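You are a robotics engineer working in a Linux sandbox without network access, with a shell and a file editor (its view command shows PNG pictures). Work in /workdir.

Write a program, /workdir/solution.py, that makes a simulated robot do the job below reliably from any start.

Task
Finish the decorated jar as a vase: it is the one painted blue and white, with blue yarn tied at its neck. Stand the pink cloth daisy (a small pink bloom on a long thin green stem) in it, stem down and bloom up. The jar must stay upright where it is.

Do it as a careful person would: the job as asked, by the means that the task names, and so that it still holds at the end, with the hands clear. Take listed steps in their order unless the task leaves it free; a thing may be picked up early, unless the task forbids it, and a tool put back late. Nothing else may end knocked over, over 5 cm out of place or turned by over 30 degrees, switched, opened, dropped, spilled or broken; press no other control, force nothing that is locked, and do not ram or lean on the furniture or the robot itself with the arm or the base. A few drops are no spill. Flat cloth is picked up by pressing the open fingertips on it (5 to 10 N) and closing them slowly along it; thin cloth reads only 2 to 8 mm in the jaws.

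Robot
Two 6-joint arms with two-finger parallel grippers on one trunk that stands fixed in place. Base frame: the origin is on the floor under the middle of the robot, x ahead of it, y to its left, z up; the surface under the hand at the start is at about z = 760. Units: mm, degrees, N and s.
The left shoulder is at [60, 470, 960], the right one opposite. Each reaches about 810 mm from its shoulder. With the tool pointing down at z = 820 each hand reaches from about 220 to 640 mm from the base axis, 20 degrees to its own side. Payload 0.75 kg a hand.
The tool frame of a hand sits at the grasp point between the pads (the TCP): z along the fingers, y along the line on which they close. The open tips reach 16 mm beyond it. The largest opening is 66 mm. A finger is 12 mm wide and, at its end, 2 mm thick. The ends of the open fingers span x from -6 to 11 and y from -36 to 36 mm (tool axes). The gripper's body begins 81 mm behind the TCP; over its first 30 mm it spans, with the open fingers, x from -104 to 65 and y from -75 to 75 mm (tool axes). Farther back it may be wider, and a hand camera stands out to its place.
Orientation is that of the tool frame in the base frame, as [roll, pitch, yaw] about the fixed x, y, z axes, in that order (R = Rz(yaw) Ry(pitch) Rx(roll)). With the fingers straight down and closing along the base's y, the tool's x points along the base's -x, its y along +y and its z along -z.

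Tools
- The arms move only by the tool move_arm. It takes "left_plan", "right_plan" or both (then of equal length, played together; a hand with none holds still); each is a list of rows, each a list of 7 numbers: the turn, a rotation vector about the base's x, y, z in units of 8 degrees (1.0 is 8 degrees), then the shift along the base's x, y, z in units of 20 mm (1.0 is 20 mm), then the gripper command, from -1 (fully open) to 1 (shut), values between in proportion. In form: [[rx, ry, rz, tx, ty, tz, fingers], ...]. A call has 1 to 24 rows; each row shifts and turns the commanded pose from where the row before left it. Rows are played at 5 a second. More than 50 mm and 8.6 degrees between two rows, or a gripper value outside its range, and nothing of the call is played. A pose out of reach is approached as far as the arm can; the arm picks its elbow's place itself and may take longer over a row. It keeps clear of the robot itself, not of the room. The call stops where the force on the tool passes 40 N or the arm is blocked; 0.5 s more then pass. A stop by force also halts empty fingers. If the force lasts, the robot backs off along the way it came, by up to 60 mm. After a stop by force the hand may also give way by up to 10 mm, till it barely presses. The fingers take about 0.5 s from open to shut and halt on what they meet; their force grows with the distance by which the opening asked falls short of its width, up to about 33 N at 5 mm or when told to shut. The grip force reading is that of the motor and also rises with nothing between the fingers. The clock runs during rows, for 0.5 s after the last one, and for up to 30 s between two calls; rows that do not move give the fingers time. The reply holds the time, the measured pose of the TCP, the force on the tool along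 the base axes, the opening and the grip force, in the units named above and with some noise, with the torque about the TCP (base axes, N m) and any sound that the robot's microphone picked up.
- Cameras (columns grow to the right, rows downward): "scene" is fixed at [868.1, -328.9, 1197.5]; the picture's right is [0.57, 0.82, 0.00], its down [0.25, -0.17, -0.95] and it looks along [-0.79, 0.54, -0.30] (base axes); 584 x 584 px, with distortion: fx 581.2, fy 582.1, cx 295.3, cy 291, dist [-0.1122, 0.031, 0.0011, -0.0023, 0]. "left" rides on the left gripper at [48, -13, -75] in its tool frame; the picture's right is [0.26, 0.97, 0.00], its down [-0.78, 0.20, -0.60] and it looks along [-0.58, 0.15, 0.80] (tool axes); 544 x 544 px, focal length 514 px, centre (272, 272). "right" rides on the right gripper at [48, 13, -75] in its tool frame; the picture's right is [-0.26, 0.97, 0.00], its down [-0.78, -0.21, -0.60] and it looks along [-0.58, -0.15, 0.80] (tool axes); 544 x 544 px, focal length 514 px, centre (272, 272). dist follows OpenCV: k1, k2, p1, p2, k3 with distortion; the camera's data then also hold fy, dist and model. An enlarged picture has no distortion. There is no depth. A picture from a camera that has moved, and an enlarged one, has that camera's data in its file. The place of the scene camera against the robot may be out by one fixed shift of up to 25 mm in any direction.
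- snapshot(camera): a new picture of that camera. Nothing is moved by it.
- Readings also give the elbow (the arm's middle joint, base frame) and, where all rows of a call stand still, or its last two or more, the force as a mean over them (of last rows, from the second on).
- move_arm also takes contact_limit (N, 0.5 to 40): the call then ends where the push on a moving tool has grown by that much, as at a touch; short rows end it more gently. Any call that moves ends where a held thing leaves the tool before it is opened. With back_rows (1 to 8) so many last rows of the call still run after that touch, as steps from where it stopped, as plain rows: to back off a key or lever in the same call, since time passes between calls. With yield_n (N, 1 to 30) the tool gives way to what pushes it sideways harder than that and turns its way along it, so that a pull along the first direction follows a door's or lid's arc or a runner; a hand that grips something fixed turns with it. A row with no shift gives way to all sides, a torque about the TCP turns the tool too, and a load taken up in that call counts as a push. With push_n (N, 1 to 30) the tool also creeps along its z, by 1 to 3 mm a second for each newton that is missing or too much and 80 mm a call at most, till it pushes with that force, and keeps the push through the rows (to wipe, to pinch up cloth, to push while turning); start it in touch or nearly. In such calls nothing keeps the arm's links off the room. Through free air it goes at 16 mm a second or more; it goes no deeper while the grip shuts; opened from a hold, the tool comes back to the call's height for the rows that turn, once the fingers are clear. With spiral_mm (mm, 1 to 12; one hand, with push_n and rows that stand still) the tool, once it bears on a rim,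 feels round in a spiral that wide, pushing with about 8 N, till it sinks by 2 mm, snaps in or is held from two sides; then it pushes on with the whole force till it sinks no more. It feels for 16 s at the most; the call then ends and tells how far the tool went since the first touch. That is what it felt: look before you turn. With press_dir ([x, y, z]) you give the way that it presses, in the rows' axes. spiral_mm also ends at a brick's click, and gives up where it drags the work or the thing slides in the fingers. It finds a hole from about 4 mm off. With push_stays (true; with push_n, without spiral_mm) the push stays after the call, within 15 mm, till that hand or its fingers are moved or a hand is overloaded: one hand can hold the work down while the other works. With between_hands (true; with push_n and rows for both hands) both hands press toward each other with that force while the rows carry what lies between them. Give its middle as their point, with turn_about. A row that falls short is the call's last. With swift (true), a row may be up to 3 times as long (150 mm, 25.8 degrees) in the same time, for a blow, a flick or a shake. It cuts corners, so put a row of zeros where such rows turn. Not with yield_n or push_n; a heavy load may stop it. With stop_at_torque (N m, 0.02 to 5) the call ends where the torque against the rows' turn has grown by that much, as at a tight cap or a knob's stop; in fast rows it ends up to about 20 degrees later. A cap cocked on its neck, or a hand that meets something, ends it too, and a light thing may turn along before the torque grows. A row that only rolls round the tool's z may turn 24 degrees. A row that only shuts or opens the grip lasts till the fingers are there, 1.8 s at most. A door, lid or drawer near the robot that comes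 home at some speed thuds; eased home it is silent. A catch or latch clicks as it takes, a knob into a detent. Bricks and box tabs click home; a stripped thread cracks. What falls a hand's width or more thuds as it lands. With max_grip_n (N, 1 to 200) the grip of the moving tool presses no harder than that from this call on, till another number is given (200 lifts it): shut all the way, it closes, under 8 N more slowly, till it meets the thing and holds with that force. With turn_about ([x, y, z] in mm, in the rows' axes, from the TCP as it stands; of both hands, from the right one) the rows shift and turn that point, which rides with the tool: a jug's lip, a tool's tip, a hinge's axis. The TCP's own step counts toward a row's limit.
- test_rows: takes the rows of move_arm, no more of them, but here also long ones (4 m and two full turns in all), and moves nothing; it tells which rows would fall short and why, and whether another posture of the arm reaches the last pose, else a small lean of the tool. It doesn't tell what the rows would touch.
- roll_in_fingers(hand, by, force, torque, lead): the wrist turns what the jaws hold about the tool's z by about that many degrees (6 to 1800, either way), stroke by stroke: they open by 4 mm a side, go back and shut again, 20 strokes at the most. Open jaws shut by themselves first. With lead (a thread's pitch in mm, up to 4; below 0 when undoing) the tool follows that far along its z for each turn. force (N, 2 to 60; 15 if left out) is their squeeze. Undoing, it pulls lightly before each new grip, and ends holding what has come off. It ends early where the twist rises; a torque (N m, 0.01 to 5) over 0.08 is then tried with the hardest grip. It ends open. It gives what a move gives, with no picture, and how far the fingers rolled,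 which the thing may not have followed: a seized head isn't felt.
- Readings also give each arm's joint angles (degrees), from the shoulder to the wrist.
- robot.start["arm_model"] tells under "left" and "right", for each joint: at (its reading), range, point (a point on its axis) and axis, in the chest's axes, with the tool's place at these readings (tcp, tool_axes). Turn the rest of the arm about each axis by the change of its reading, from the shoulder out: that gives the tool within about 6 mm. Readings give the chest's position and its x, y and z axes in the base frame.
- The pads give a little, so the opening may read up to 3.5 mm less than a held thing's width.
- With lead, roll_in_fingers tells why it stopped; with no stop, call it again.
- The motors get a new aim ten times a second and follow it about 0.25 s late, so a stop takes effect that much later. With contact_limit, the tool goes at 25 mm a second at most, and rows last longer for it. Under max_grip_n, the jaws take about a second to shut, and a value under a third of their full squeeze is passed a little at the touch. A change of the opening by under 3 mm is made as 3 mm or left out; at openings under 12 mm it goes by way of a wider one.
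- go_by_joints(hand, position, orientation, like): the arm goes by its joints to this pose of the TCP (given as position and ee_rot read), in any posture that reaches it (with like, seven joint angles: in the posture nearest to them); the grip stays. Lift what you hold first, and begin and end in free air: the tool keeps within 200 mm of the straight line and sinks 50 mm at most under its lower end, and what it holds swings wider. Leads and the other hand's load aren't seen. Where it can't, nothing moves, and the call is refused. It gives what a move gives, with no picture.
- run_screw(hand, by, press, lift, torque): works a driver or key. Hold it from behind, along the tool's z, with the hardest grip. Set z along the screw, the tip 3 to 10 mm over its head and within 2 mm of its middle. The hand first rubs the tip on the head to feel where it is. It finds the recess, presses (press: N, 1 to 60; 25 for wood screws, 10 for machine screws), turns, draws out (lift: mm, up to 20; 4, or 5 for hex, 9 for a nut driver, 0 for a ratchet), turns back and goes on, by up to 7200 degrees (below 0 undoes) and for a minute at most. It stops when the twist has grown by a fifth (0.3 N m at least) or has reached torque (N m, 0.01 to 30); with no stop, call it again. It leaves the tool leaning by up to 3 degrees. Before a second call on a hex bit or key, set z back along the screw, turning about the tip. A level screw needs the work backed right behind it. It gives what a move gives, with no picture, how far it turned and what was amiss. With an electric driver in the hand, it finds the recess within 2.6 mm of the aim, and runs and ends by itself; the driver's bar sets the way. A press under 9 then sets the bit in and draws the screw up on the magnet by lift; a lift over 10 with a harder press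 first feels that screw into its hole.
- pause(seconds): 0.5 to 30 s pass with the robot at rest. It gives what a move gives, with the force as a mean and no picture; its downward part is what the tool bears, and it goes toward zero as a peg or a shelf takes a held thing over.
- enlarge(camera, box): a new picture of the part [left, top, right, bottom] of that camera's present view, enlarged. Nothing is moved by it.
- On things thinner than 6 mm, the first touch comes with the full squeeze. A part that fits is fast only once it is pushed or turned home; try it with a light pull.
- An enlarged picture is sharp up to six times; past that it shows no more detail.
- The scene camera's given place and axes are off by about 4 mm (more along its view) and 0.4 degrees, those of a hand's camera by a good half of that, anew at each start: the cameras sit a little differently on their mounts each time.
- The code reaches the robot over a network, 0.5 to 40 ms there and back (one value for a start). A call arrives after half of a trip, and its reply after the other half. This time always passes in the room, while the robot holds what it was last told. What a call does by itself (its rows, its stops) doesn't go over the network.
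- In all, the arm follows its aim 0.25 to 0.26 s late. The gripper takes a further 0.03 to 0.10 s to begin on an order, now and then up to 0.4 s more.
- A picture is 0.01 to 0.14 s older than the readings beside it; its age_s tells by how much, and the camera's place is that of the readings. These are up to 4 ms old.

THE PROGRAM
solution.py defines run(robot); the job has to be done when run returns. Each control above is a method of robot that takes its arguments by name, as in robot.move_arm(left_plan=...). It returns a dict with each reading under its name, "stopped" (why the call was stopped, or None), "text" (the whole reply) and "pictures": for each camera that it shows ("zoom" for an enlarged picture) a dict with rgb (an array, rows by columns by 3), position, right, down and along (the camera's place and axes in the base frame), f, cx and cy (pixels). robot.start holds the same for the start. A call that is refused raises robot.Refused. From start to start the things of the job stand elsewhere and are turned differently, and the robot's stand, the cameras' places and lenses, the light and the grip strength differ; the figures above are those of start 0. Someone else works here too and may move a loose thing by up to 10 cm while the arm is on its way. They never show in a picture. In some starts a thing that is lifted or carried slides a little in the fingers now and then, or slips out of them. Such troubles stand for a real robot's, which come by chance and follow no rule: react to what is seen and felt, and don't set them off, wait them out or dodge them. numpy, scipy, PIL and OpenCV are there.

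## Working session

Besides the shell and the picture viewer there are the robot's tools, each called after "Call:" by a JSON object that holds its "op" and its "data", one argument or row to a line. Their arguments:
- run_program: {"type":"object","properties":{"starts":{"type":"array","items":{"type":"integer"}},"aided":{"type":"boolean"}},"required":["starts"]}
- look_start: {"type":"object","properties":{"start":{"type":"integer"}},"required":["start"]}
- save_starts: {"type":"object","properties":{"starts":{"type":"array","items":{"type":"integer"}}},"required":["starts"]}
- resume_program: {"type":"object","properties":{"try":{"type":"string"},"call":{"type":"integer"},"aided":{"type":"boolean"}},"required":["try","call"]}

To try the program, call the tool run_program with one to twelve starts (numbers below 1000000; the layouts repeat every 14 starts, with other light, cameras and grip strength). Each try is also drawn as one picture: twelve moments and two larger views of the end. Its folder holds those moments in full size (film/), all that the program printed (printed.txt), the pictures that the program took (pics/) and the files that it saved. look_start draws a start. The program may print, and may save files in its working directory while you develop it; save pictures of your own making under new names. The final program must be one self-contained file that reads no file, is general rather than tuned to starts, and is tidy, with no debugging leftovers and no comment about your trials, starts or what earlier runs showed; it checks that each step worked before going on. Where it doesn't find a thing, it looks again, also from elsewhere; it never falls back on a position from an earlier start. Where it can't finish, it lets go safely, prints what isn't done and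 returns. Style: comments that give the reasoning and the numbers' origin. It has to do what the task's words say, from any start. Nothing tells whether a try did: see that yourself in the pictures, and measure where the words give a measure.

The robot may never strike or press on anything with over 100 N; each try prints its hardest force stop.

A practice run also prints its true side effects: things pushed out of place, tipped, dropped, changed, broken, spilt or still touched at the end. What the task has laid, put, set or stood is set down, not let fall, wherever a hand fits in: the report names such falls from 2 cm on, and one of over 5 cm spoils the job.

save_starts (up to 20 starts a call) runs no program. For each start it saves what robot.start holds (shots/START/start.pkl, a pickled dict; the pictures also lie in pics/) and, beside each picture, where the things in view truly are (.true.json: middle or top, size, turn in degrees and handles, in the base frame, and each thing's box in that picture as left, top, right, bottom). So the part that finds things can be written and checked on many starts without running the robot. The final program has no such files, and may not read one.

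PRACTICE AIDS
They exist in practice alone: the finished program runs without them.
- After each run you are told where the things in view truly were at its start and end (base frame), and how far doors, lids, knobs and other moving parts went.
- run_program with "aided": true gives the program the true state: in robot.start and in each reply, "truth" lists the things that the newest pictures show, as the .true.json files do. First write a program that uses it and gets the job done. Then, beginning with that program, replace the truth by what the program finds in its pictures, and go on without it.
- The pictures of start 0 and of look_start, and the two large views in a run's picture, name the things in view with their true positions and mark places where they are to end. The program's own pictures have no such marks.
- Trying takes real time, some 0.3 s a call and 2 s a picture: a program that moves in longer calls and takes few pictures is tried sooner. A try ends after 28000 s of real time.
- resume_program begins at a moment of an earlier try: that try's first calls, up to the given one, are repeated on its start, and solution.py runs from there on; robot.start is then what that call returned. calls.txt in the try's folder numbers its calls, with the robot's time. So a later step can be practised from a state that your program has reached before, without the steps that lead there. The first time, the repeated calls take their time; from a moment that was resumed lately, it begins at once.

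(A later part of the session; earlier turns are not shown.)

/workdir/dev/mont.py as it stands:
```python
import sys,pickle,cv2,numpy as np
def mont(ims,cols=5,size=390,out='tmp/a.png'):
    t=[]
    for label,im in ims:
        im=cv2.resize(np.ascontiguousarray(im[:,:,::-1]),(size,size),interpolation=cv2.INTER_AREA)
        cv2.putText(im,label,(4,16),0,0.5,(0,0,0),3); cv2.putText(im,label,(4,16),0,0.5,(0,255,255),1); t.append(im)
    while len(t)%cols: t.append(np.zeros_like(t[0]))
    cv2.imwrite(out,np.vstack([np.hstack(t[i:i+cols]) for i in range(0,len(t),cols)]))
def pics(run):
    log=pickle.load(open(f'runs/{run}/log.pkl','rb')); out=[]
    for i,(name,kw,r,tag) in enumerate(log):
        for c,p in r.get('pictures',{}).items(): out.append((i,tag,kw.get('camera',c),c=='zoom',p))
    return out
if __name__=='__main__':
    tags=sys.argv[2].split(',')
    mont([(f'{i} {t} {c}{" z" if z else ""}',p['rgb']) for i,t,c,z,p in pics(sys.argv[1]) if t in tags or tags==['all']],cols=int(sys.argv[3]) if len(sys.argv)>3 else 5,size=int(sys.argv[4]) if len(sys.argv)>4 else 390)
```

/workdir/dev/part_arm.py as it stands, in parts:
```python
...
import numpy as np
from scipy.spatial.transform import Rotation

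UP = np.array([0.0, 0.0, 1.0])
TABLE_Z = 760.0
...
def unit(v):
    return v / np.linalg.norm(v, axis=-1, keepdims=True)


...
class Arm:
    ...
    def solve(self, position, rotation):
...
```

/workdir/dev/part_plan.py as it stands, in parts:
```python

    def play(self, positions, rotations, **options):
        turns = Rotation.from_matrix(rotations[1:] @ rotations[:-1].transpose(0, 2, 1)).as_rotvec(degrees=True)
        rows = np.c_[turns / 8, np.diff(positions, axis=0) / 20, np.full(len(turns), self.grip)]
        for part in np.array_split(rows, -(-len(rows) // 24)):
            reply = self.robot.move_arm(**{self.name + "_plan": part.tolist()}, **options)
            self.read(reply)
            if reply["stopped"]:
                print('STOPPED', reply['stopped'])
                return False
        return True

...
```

View /workdir/tmp/a.png

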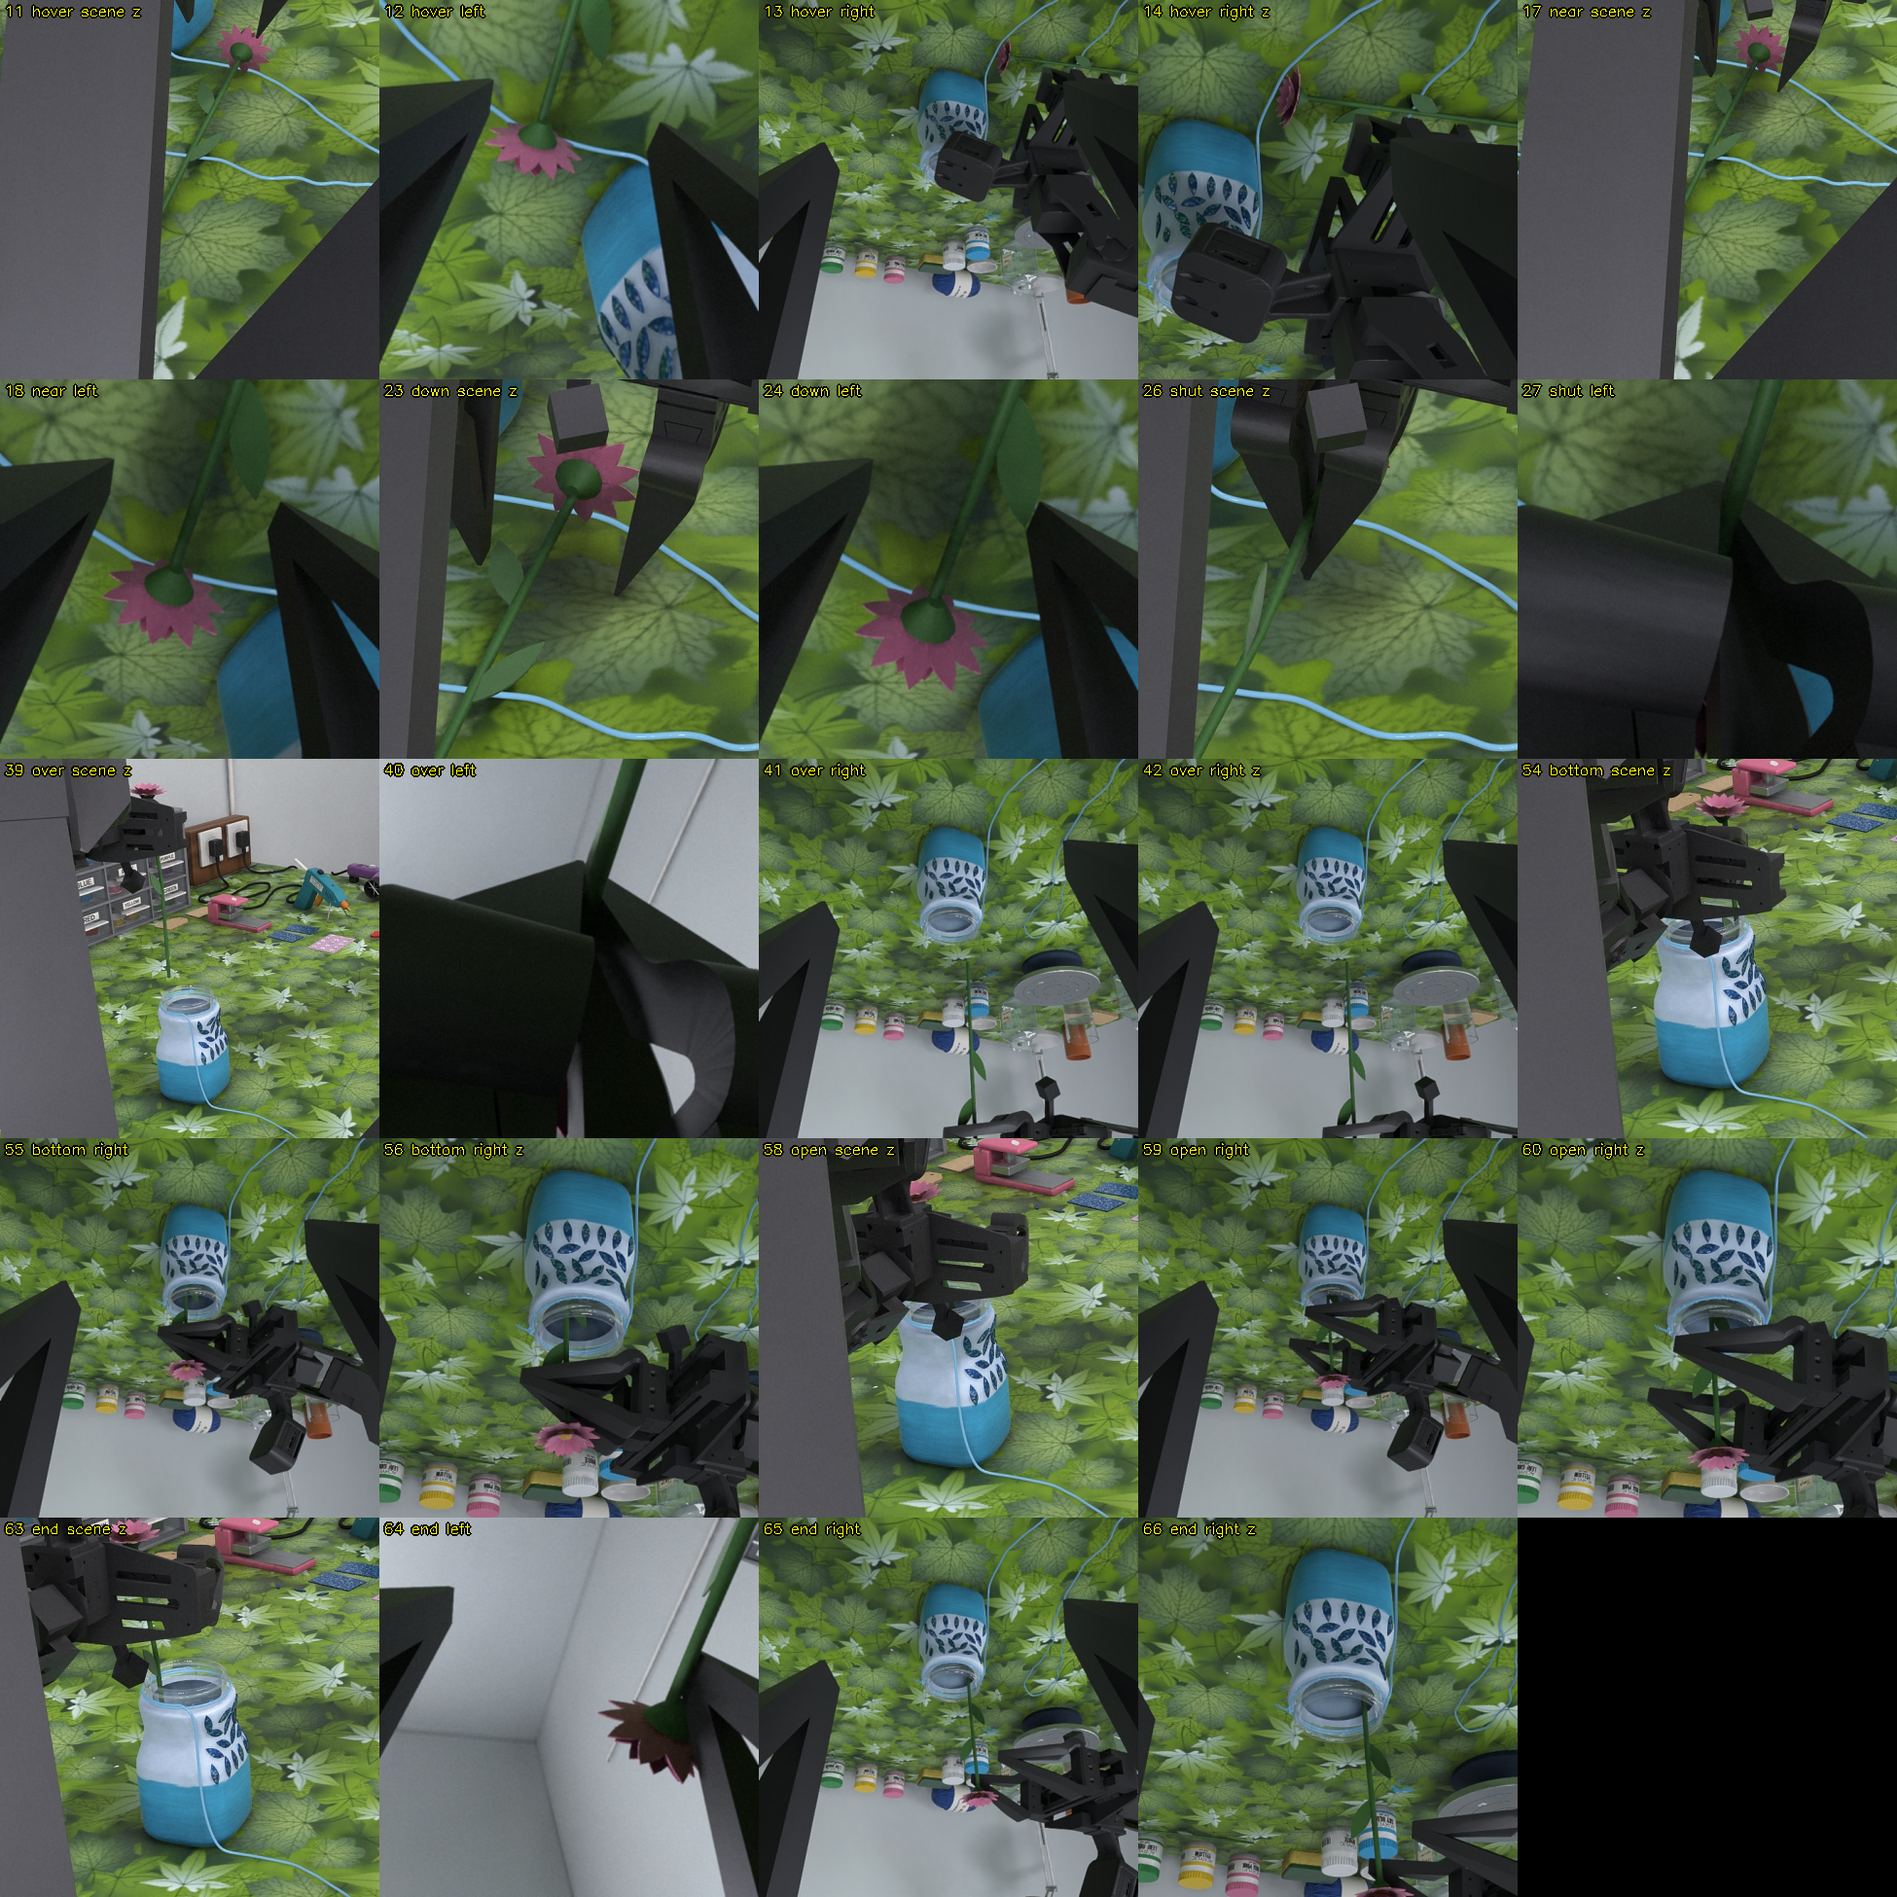

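```bash
cd /workdir; cat > dev/part_view.py <<'EOF'


class Station:
    """One placing of a camera, with the error of its given pose: a turn (degrees) about a pivot, and a shift (mm)."""

    def __init__(self, name, pivot):
        self.name, self.pivot = name, np.array(pivot, float)
        self.error = np.zeros(6)
        self.matches = 0

    def correct(self, position, rotation, error=None):
        error = self.error if error is None else error
        fix = cv2.Rodrigues(np.radians(error[:3]))[0]
        return self.pivot + fix @ (position - self.pivot) + error[3:], fix @ rotation


class View:
    def __init__(self, picture, station):
        self.rgb, self.station = picture["rgb"], station
        axes = np.column_stack([picture["right"], picture["down"], picture["along"]])
        self.given = np.array(picture["position"], float), Rotation.from_matrix(axes).as_matrix()
        self.focal = np.array([picture["f"], picture.get("fy", picture["f"])])
        self.centre = np.array([picture["cx"], picture["cy"]]) - 0.5
        self.dist = np.array(picture.get("dist", np.zeros(5)), float)
        self.size = np.array(self.rgb.shape[1::-1])
        self.log = np.log(self.rgb.astype(np.float32) + 8)

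    @property
    def pose(self):
        return self.station.correct(*self.given)

    def project(self, points):
        eye, axes = self.pose
        local = (points - eye) @ axes
        flat = np.clip(local[..., :2] / np.maximum(local[..., 2:], 1e-3), -3, 3)
        if self.dist.any():
            k1, k2, p1, p2, k3 = self.dist
            x, y = flat[..., 0], flat[..., 1]
            r2 = x * x + y * y
            gain = 1 + r2 * (k1 + r2 * (k2 + r2 * k3))
            flat = np.stack([x * gain + 2 * p1 * x * y + p2 * (r2 + 2 * x * x),
                             y * gain + p1 * (r2 + 2 * y * y) + 2 * p2 * x * y], -1)
        return flat * self.focal + self.centre

    def rays(self, pixels):
        flat = ((np.asarray(pixels, float) - self.centre) / self.focal).reshape(-1, 1, 2)
        flat = cv2.undistortPoints(flat, np.eye(3), self.dist).reshape(-1, 2)
        return unit(np.c_[flat, np.ones(len(flat))] @ self.pose[1].T).reshape(np.shape(pixels)[:-1] + (3,))

    def at_height(self, pixels, z):
        eye, rays = self.pose[0], self.rays(pixels)
        return eye + rays * (z - eye[2]) / np.minimum(rays[..., 2:], -0.02)

    def scale(self, points):
        """Pixels per millimetre at these points."""
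        eye, axes = self.pose
        return self.focal[0] / np.maximum((points - eye) @ axes[:, 2], 1.0)

    def inside(self, pixels, border=0):
        return ((pixels >= border) & (pixels <= self.size - 1 - border)).all(-1)

    def sample(self, image, pixels):
        grid = pixels.reshape(-1, 1, 2).astype(np.float32)
        spare = -len(grid) % 1024
        grid = np.pad(grid, ((0, spare), (0, 0), (0, 0))).reshape(-1, 1024, 2)
        values = cv2.remap(image, grid, None, cv2.INTER_LINEAR, borderMode=cv2.BORDER_REPLICATE)
        return values.reshape(grid.shape[0] * 1024, -1)[:grid.shape[0] * 1024 - spare].reshape(pixels.shape[:-1] + image.shape[2:])


def plane_to_camera(position, rotation):
    """Homography from table points (x, y, 1) to directions in the camera."""
    return rotation.T @ np.column_stack([[1, 0, 0], [0, 1, 0], TABLE_Z * UP - position])


class Patch:
    """The cloth's print in one picture, as features of its plan view at 1 mm a pixel."""
    SIFT = cv2.SIFT_create(1500, contrastThreshold=0.02)

    def __init__(self, view):
        self.view, self.station = view, view.station
        self.drawn_by = plane_to_camera(*view.pose)
        self.points, self.looks = np.zeros((0, 2)), None
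        eye = view.pose[0]
        grid = np.stack(np.meshgrid(*[np.linspace(0, n - 1, 12) for n in view.size]), -1).reshape(-1, 2)
        ground = view.at_height(grid, TABLE_Z)
        ground = ground[np.linalg.norm(ground - eye, axis=1) < 3.6 * (eye[2] - TABLE_Z), :2]
        if len(ground) < 8:
            return
        middle = np.median(ground, 0)
        low, high = np.maximum(ground.min(0), middle - 400), np.minimum(ground.max(0), middle + 400)
        x, y = np.meshgrid(np.arange(low[0], high[0] + 20), np.arange(low[1], high[1] + 20))
        pixels = view.project(np.stack([x, y, np.full_like(x, TABLE_Z)], -1))
        blur = max(0.3, 0.4 * view.scale(np.r_[middle, TABLE_Z]) * 0.7)
        plan = view.sample(cv2.GaussianBlur(view.log, (0, 0), blur), pixels)
        soft = cv2.GaussianBlur(plan, (0, 0), 3)
        cloth = view.inside(pixels) & (2 * soft[..., 1] - soft[..., 0] - soft[..., 2] > 0.06)
        grey = plan[..., :2].mean(-1)
        grey = np.clip(128 + 130 * (grey - cv2.GaussianBlur(grey, (0, 0), 12)), 0, 255).astype(np.uint8)
        found = self.SIFT.detect(grey, cv2.erode(cloth.astype(np.uint8), np.ones((9, 9))))
        found = [cv2.KeyPoint(*k.pt, k.size, 0, k.response, k.octave) for k in {k.pt: k for k in found}.values() if k.size < 16]
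        if len(found) >= 12:
            found, self.looks = self.SIFT.compute(grey, found)
            self.points = np.array([k.pt for k in found]) + low

    def to_table(self, error=None):
        """Homography from the plan view as it was drawn to the table."""
        return np.linalg.solve(plane_to_camera(*self.station.correct(*self.view.given, error)), self.drawn_by)

    def placed(self):
        return cv2.perspectiveTransform(self.points[None], self.to_table())[0]


class Survey:
    def __init__(self):
        self.stations, self.patches, self.links = [], [], []

    def add(self, view):
        if view.station not in self.stations:
            self.stations.append(view.station)
        new = Patch(view)
        if not len(new.points):
            return
        here, eye = new.placed(), view.pose[0]
        links = []
        olds = [p for p in self.patches if p.station is not view.station]
        overlap = lambda p: view.inside(view.project(np.c_[p.placed(), np.full(len(p.points), TABLE_Z)])).sum()
        for old in sorted(olds, key=overlap, reverse=True)[:6]:
            there = old.placed()
            near = np.linalg.norm(here[:, None] - there, axis=2) < 130
            pairs = cv2.BFMatcher().knnMatch(new.looks, old.looks, 2, mask=near.astype(np.uint8))
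            pairs = np.array([(m[0].queryIdx, m[0].trainIdx) for m in pairs if len(m) == 2 and m[0].distance < 0.8 * m[1].distance])
            if len(pairs) < 12:
                continue
            a, b = new.points[pairs[:, 0]], old.points[pairs[:, 1]]
            good = cv2.findHomography(a, b, cv2.RANSAC, 1.5)[1].ravel() > 0
            if len(set(pairs[good, 1])) >= 12:
                keep = np.flatnonzero(good)[::-(-good.sum() // 50)]
                links.append((new, old, a[keep], b[keep]))
                new.station.matches += good.sum()
                old.station.matches += good.sum()
        self.patches.append(new)
        self.links += links
        if links:
            self.adjust()

    def adjust(self, window=8):
        hands = [s for s in self.stations if s.name != "scene"]
        free = [s for s in self.stations if s.name == "scene"] + hands[-window:]
        links = [k for k in self.links if k[0].station in free[1:] or k[1].station in free[1:] or window > 8]
        patches = {p for k in links for p in k[:2]}

        def misfit(x):
            errors = dict(zip(free, x.reshape(-1, 6)))
            maps = {p: p.to_table(errors.get(p.station)) for p in patches}
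            parts = [(cv2.perspectiveTransform(b[None], np.linalg.solve(maps[p], maps[q]))[0] - a).ravel() / 0.8
                     for p, q, a, b in links]
            parts += [e / (np.repeat([0.3, 12], 3) if s.name == "scene" else np.repeat([3, 5], 3)) for s, e in errors.items()]
            return np.concatenate(parts)

        fit = least_squares(misfit, np.concatenate([s.error for s in free]), method="lm", diff_step=None, xtol=1e-4, ftol=1e-5)
        for station, error in zip(free, fit.x.reshape(-1, 6)):
            station.error = error
        self.rms = np.sqrt(np.mean(fit.fun ** 2))
EOF
sed -i 's/^from scipy.spatial.transform import Rotation/from scipy.optimize import least_squares\nfrom scipy.spatial.transform import Rotation/' dev/part_arm.py
cat dev/part_arm.py dev/part_plan.py dev/part_view.py > dev/lib.py
cat > dev/t6.py <<'EOF'
import sys,pickle,time; sys.path.insert(0,'dev')
from lib import *
np.set_printoptions(precision=1,suppress=True,linewidth=200)
for run in sys.argv[1:]:
    log=pickle.load(open(f'runs/{run}/log.pkl','rb'))
    S=Survey(); scene=Station('scene',log[0][2]['pictures']['scene']['position']); last=log[0][2]; st={}; tags={}
    for name,kw,r,tag in log:
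        if 'left_position' in r: last=r
        for c,p in r.get('pictures',{}).items():
            cam=kw.get('camera',c)
            if cam=='scene':
                if tag not in('start','first','firstjar'): continue
                s=scene
            elif c=='zoom': continue
            else: s=Station(cam,last[cam+'_position']); tags[s]=tag
            t=time.time(); n=len(S.links); v=View(p,s); S.add(v)
            print(tag,cam,len(S.patches[-1].points) if S.patches[-1].view is v else 0,[len(k[2]) for k in S.links[n:]],s.matches,s.error,round(getattr(S,'rms',0),2),round(time.time()-t,2))
    print('final'); 
    for s in S.stations: print('  ',s.name,tags.get(s),s.error)
EOF
python3 dev/t6.py 003_start0 003_start9 003_start2
```

```text
start scene 899 [] 0 [0. 0. 0. 0. 0. 0.] 0 0.57
start right 1049 [46] 137 [ 2.   0.7 -0.  -2.   0.5 -1.8] 0.41 0.35
start left 1103 [49] 49 [ 1.9  2.3 -1.4  1.2  2.9  0.2] 0.53 0.41
first scene 960 [45, 26] 257 [  0.2   0.    0.   10.2  -4.2 -12.7] 0.5 0.27
firstjar scene 687 [31] 318 [  0.2   0.    0.   10.3  -4.1 -12.6] 0.47 0.22
high left 1053 [48, 48, 13] 204 [ 1.6  2.1 -1.6  0.3  1.   0.1] 0.46 0.33
high right 915 [43, 48, 39, 44, 48, 49] 682 [ 1.8  0.2  0.1 -2.  -0.4 -1.1] 0.48 0.41
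hover left 672 [43, 49, 31, 33] 372 [ 1.6  2.1 -1.7  0.3  0.7 -0.2] 0.48 0.24
hover right 930 [31, 50, 50, 35, 45, 50] 1123 [ 1.8  0.2  0.2 -1.4 -0.4 -1.1] 0.46 0.43
near left 266 [38, 26, 17, 29, 19, 22] 252 [ 1.5  2.1 -1.8  0.6  0.8  0. ] 0.47 0.19
down left 212 [35, 34, 34, 19] 225 [ 1.7  2.1 -1.7  0.4  0.7 -0.5] 0.46 0.23
shut left 120 [14, 13] 27 [22.1  9.9 -0.8  3.6 -8.9  5.4] 0.51 0.26
lifted left 365 [47, 32, 19, 18, 13, 21] 150 [-27.   -8.6  -2.1 -12.9  37.3  -3. ] 0.94 0.36
lifted right 934 [33, 45, 48, 50, 37, 45] 1631 [ 1.9  0.2  0.2 -1.4 -0.6 -1.4] 0.9 0.87
over left 0 [] 0 [0. 0. 0. 0. 0. 0.] 0.9 0.0
over right 944 [38, 48, 49, 49, 47, 40] 2130 [ 1.9  0.2  0.2 -1.8 -0.6 -1.1] 0.94 0.75
over2 right 947 [42, 50, 49, 47, 48, 47] 2726 [ 1.9  0.2  0.2 -1.9 -0.7 -1.1] 0.93 0.52
half right 934 [40, 48, 50, 50, 44, 49] 2698 [ 1.9  0.2  0.2 -1.7 -0.9 -1. ] 0.89 0.5
bottom right 951 [40, 50, 49, 50, 48, 45] 2903 [ 1.8  0.2  0.2 -1.8 -0.7 -1. ] 0.84 0.62
open right 957 [37, 48, 50, 48, 48, 47] 3607 [ 1.9  0.2  0.2 -1.7 -0.8 -1.2] 0.78 0.55
end left 0 [] 0 [0. 0. 0. 0. 0. 0.] 0.78 0.0
end right 943 [40, 50, 47, 49, 49, 45] 2921 [ 1.9  0.2  0.2 -1.5 -0.9 -0.9] 0.44 0.52
final
   scene None [  0.1   0.    0.2  12.8  -3.4 -11.1]
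   right start [ 2.1  0.5  0.2 -2.6 -2.6 -3.2]
   left start [ 2.2  2.1 -1.3  1.6  1.2 -1.1]
   left high [ 1.8  2.1 -1.5  0.9  0.8 -0.8]
   right high [ 1.9  0.2  0.2 -1.6 -0.8 -1.2]
   left hover [ 1.6  2.  -1.7  0.1  0.7 -0.3]
   right hover [ 1.8  0.2  0.2 -1.5 -0.8 -1.3]
   left near [ 1.4  2.2 -1.8  0.4  0.5  0.4]
   left down [ 1.6  2.9 -1.7  0.8  0.6 -0.1]
   left shut [22.  10.1 -0.8  3.8 -9.1  5.7]
   left lifted [-27.   -8.6  -2.1 -12.9  37.4  -3. ]
   right lifted [ 1.9  0.2  0.2 -1.6 -0.6 -1.4]
   left over [0. 0. 0. 0. 0. 0.]
   right over [ 1.9  0.2  0.2 -1.8 -0.7 -1. ]
   right over2 [ 1.9  0.2  0.2 -1.8 -0.7 -1. ]
   right half [ 1.9  0.2  0.2 -1.7 -0.9 -1.1]
   right bottom [ 1.9  0.2  0.2 -1.8 -0.8 -1. ]
   right open [ 1.9  0.2  0.2 -1.7 -0.8 -1.2]
   left end [0. 0. 0. 0. 0. 0.]
   right end [ 1.9  0.2  0.2 -1.5 -0.9 -0.9]
start scene 989 [] 0 [0. 0. 0. 0. 0. 0.] 0 0.27
start right 986 [36] 108 [-1.1  0.4  0.   1.6 -0.9 -0.6] 0.61 0.22
start left 1038 [48, 37] 168 [-1.7  1.1  1.1 -0.4 -1.1  1.1] 0.56 0.25
first scene 736 [46, 40] 335 [ 0.2 -0.1 -0.1 -8.7  6.4 -9.8] 0.51 0.14
firstjar scene 877 [45, 17] 485 [  0.2  -0.1  -0.1  -8.7   6.2 -10.6] 0.5 0.19
high left 932 [42, 43, 48, 41, 25] 588 [-1.9  1.   1.4 -0.7 -2.2 -0. ] 0.5 0.3
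high right 903 [48, 50, 45, 29, 42, 37] 725 [-0.8  0.4 -0.1  2.   0.3 -1.1] 0.48 0.4
hover left 508 [49, 37, 40, 43, 40, 34] 616 [-1.8  1.   1.8 -0.9 -1.7 -0.6] 0.48 0.21
hover right 882 [48, 43, 34, 43, 45, 42] 996 [-0.7  0.4 -0.1  1.8  0.3 -0.8] 0.46 0.43
near left 314 [38, 41, 42, 33, 27, 26] 409 [-1.8  0.9  1.9 -0.6 -1.2 -0.5] 0.45 0.2
down left 230 [29, 44, 45, 28, 41, 27] 315 [-1.9  1.   1.9 -0.5 -0.9 -0.5] 0.45 0.22
shut left 148 [] 0 [0. 0. 0. 0. 0. 0.] 0.45 0.05
lifted left 204 [16, 31, 16, 32] 95 [-1.9  0.5  1.9 -1.6 -1.3 -1.1] 0.44 0.23
lifted right 826 [48, 38, 48, 43, 44, 40] 1173 [-0.7  0.4 -0.1  2.1  0.2 -0.8] 0.42 0.66
over left 0 [] 0 [0. 0. 0. 0. 0. 0.] 0.42 0.0
over right 965 [50, 49, 47, 45, 49, 44] 1783 [-0.7  0.4 -0.1  2.1  0.4 -0.8] 0.41 0.53
over2 right 977 [49, 48, 47, 47, 46, 49] 2138 [-0.7  0.4 -0.1  2.   0.3 -0.9] 0.42 0.58
half right 975 [48, 48, 46, 45, 50, 48] 2594 [-0.7  0.4 -0.1  2.   0.5 -0.9] 0.42 0.53
bottom right 796 [47, 46, 48, 49, 47, 46] 1964 [-0.7  0.4 -0.1  2.   0.2 -0.9] 0.41 0.5
open right 822 [46, 46, 45, 49, 43, 47] 1872 [-0.7  0.4 -0.1  2.2  0.2 -0.8] 0.41 0.61
end left 0 [] 0 [0. 0. 0. 0. 0. 0.] 0.41 0.0
end right 967 [47, 47, 48, 48, 46, 49] 2584 [-0.7  0.4 -0.1  2.1  0.2 -0.7] 0.4 0.58
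final
   scene None [ 0. -0. -0. -0.  0.  0.]
   right start [-0.7  0.3 -0.1  1.7  1.1 -0.2]
   left start [-1.7  1.2  1.  -0.8  0.7  2.1]
   left high [-1.9  1.1  1.4 -1.1 -1.5  0.6]
   right high [-0.7  0.4 -0.1  1.9  0.5 -0.6]
   left hover [-1.8  1.1  1.7 -1.  -1.3 -0.3]
   right hover [-0.7  0.4 -0.1  1.9  0.4 -0.7]
   left near [-1.8  0.9  1.9 -0.5 -1.  -0.4]
   left down [-1.8  1.   1.9 -0.6 -0.9 -0.4]
   left shut [0. 0. 0. 0. 0. 0.]
   left lifted [-1.8  0.5  1.9 -1.6 -1.5 -1.1]
   right lifted [-0.7  0.4 -0.1  2.1  0.3 -0.8]
   left over [0. 0. 0. 0. 0. 0.]
   right over [-0.7  0.4 -0.1  2.1  0.4 -0.7]
   right over2 [-0.7  0.4 -0.1  2.   0.4 -0.9]
   right half [-0.7  0.4 -0.1  2.1  0.5 -0.8]
   right bottom [-0.7  0.4 -0.1  2.   0.3 -0.9]
   right open [-0.7  0.4 -0.1  2.2  0.2 -0.8]
   left end [0. 0. 0. 0. 0. 0.]
   right end [-0.7  0.4 -0.1  2.1  0.2 -0.7]
start scene 1038 [] 0 [0. 0. 0. 0. 0. 0.] 0 0.6
start right 564 [15] 15 [-1.3  1.9 -2.2 -1.8 -0.2 -0.8] 0.58 0.32
start left 0 [] 0 [0. 0. 0. 0. 0. 0.] 0.58 0.19
first scene 903 [] 15 [-0.  -0.  -0.1 10.5  0.9 -4.3] 0.58 0.29
firstjar scene 1016 [] 15 [-0.  -0.  -0.1 10.5  0.9 -4.3] 0.58 0.23
high left 798 [17, 27, 48] 166 [-0.8 -3.5 -2.8 -0.1 -0.6  3.3] 0.7 0.49
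high right 1108 [48, 47, 46, 16] 443 [ 2.5  0.7 -2.2  4.2  2.4  2.6] 0.65 0.34
hover left 774 [26, 18, 45, 45, 48] 728 [-0.8 -3.5 -2.9 -0.9 -1.6  3.6] 0.64 0.41
hover right 562 [48, 26, 41] 344 [ 2.5  0.8 -2.4  3.6  2.   1.9] 0.59 0.24
near right 325 [41, 50, 14, 19] 263 [ 2.5  0.8 -2.4  2.7  1.6  1.6] 0.54 0.16
down right 204 [40, 41, 36] 236 [ 2.4  0.9 -2.3  2.1  1.6  1. ] 0.52 0.16
shut right 69 [] 0 [0. 0. 0. 0. 0. 0.] 0.52 0.03
lifted left 782 [46, 23, 34, 33, 47, 47] 1053 [-0.8 -3.5 -3.  -2.5 -2.7  3.3] 0.56 0.53
lifted right 196 [27, 15, 30] 72 [ 2.4  0.9 -2.4  1.8  2.1  1.8] 0.52 0.21
over left 818 [26, 22, 27, 38, 47, 47] 1219 [-0.8 -3.5 -3.  -2.8 -2.9  3.6] 0.54 1.13
over right 0 [] 0 [0. 0. 0. 0. 0. 0.] 0.54 0.0
over2 left 792 [27, 26, 26, 50, 49, 49] 1347 [-0.8 -3.5 -3.  -3.1 -2.6  3.5] 0.57 1.09
half left 792 [48, 26, 49, 47, 50, 49] 1297 [-0.8 -3.5 -3.  -3.3 -2.6  4.2] 0.63 0.7
bottom left 809 [26, 29, 29, 36, 50, 50] 1043 [-0.8 -3.5 -3.  -2.9 -2.3  3.6] 0.65 0.53
open left 793 [47, 29, 29, 35, 45, 49] 1263 [-0.8 -3.5 -3.  -3.8 -2.6  3.8] 0.65 0.53
end left 785 [29, 29, 30, 50, 50, 48] 1210 [-0.8 -3.5 -3.  -3.4 -2.3  3.7] 0.64 0.54
end right 0 [] 0 [0. 0. 0. 0. 0. 0.] 0.64 0.0
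final
   scene None [ 0.1  0.2 -0.2  2.3  0.9 -8.6]
   right start [-1.4  2.1 -2.5 -4.5 -2.  -2.2]
   left start [0. 0. 0. 0. 0. 0.]
   left high [-0.8 -3.5 -3.  -2.6 -2.5  2.9]
   right high [ 2.5  0.8 -2.4  1.9  2.3  2.1]
   left hover [-0.8 -3.5 -3.  -2.5 -2.6  3.3]
   right hover [ 2.5  0.8 -2.4  2.   1.7  1.8]
   right near [ 2.6  0.8 -2.5  1.9  1.6  1.6]
   right down [ 2.4  0.9 -2.3  1.6  1.9  0.9]
   right shut [0. 0. 0. 0. 0. 0.]
   left lifted [-0.8 -3.5 -3.  -2.8 -2.6  3.5]
   right lifted [ 2.4  0.9 -2.4  1.8  2.   1.9]
   left over [-0.8 -3.5 -3.  -3.2 -2.7  3.6]
   right over [0. 0. 0. 0. 0. 0.]
   left over2 [-0.8 -3.5 -3.  -3.1 -2.5  3.5]
   left half [-0.8 -3.5 -3.  -3.4 -2.6  4.2]
   left bottom [-0.8 -3.5 -3.  -3.4 -2.3  3.6]
   left open [-0.8 -3.5 -3.  -3.9 -2.6  3.8]
   left end [-0.8 -3.5 -3.  -3.4 -2.3  3.7]
   right end [0. 0. 0. 0. 0. 0.]
```

```bash
cd /workdir; cat > dev/t7.py <<'EOF'
import sys,pickle,time,json; sys.path.insert(0,'dev')
from lib import *
from mont import mont
ims=[]
for s in [4,6,7,12,16,17]:
    d=pickle.load(open(f'shots/{s}/start.pkl','rb'))
    for c in ['scene','left']:
        rgb=d['pictures'][c]['rgb']; L=cv2.GaussianBlur(np.log(rgb.astype(np.float32)+8),(0,0),0.8); r,g,b=L.transpose(2,0,1)
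        ramp=lambda v,a,b: np.clip((v-a)/(b-a),0,1)
        pink=ramp(r-g,0.15,0.35)*ramp(b-g+0.15*(r-g),-0.05,0.08)
        teal=ramp(g-r,0.35,0.6)*ramp(b-g,-0.1,0.05)
        stem=ramp(g-r,0.25,0.6)*ramp(g-b,0.1,0.3)
        ims.append((f'{s} {c}',(np.dstack([pink,stem,teal])*255).astype(np.uint8)))
mont(ims,cols=4,size=480)
EOF
python3 dev/t7.py
```

```text
(no output)
```

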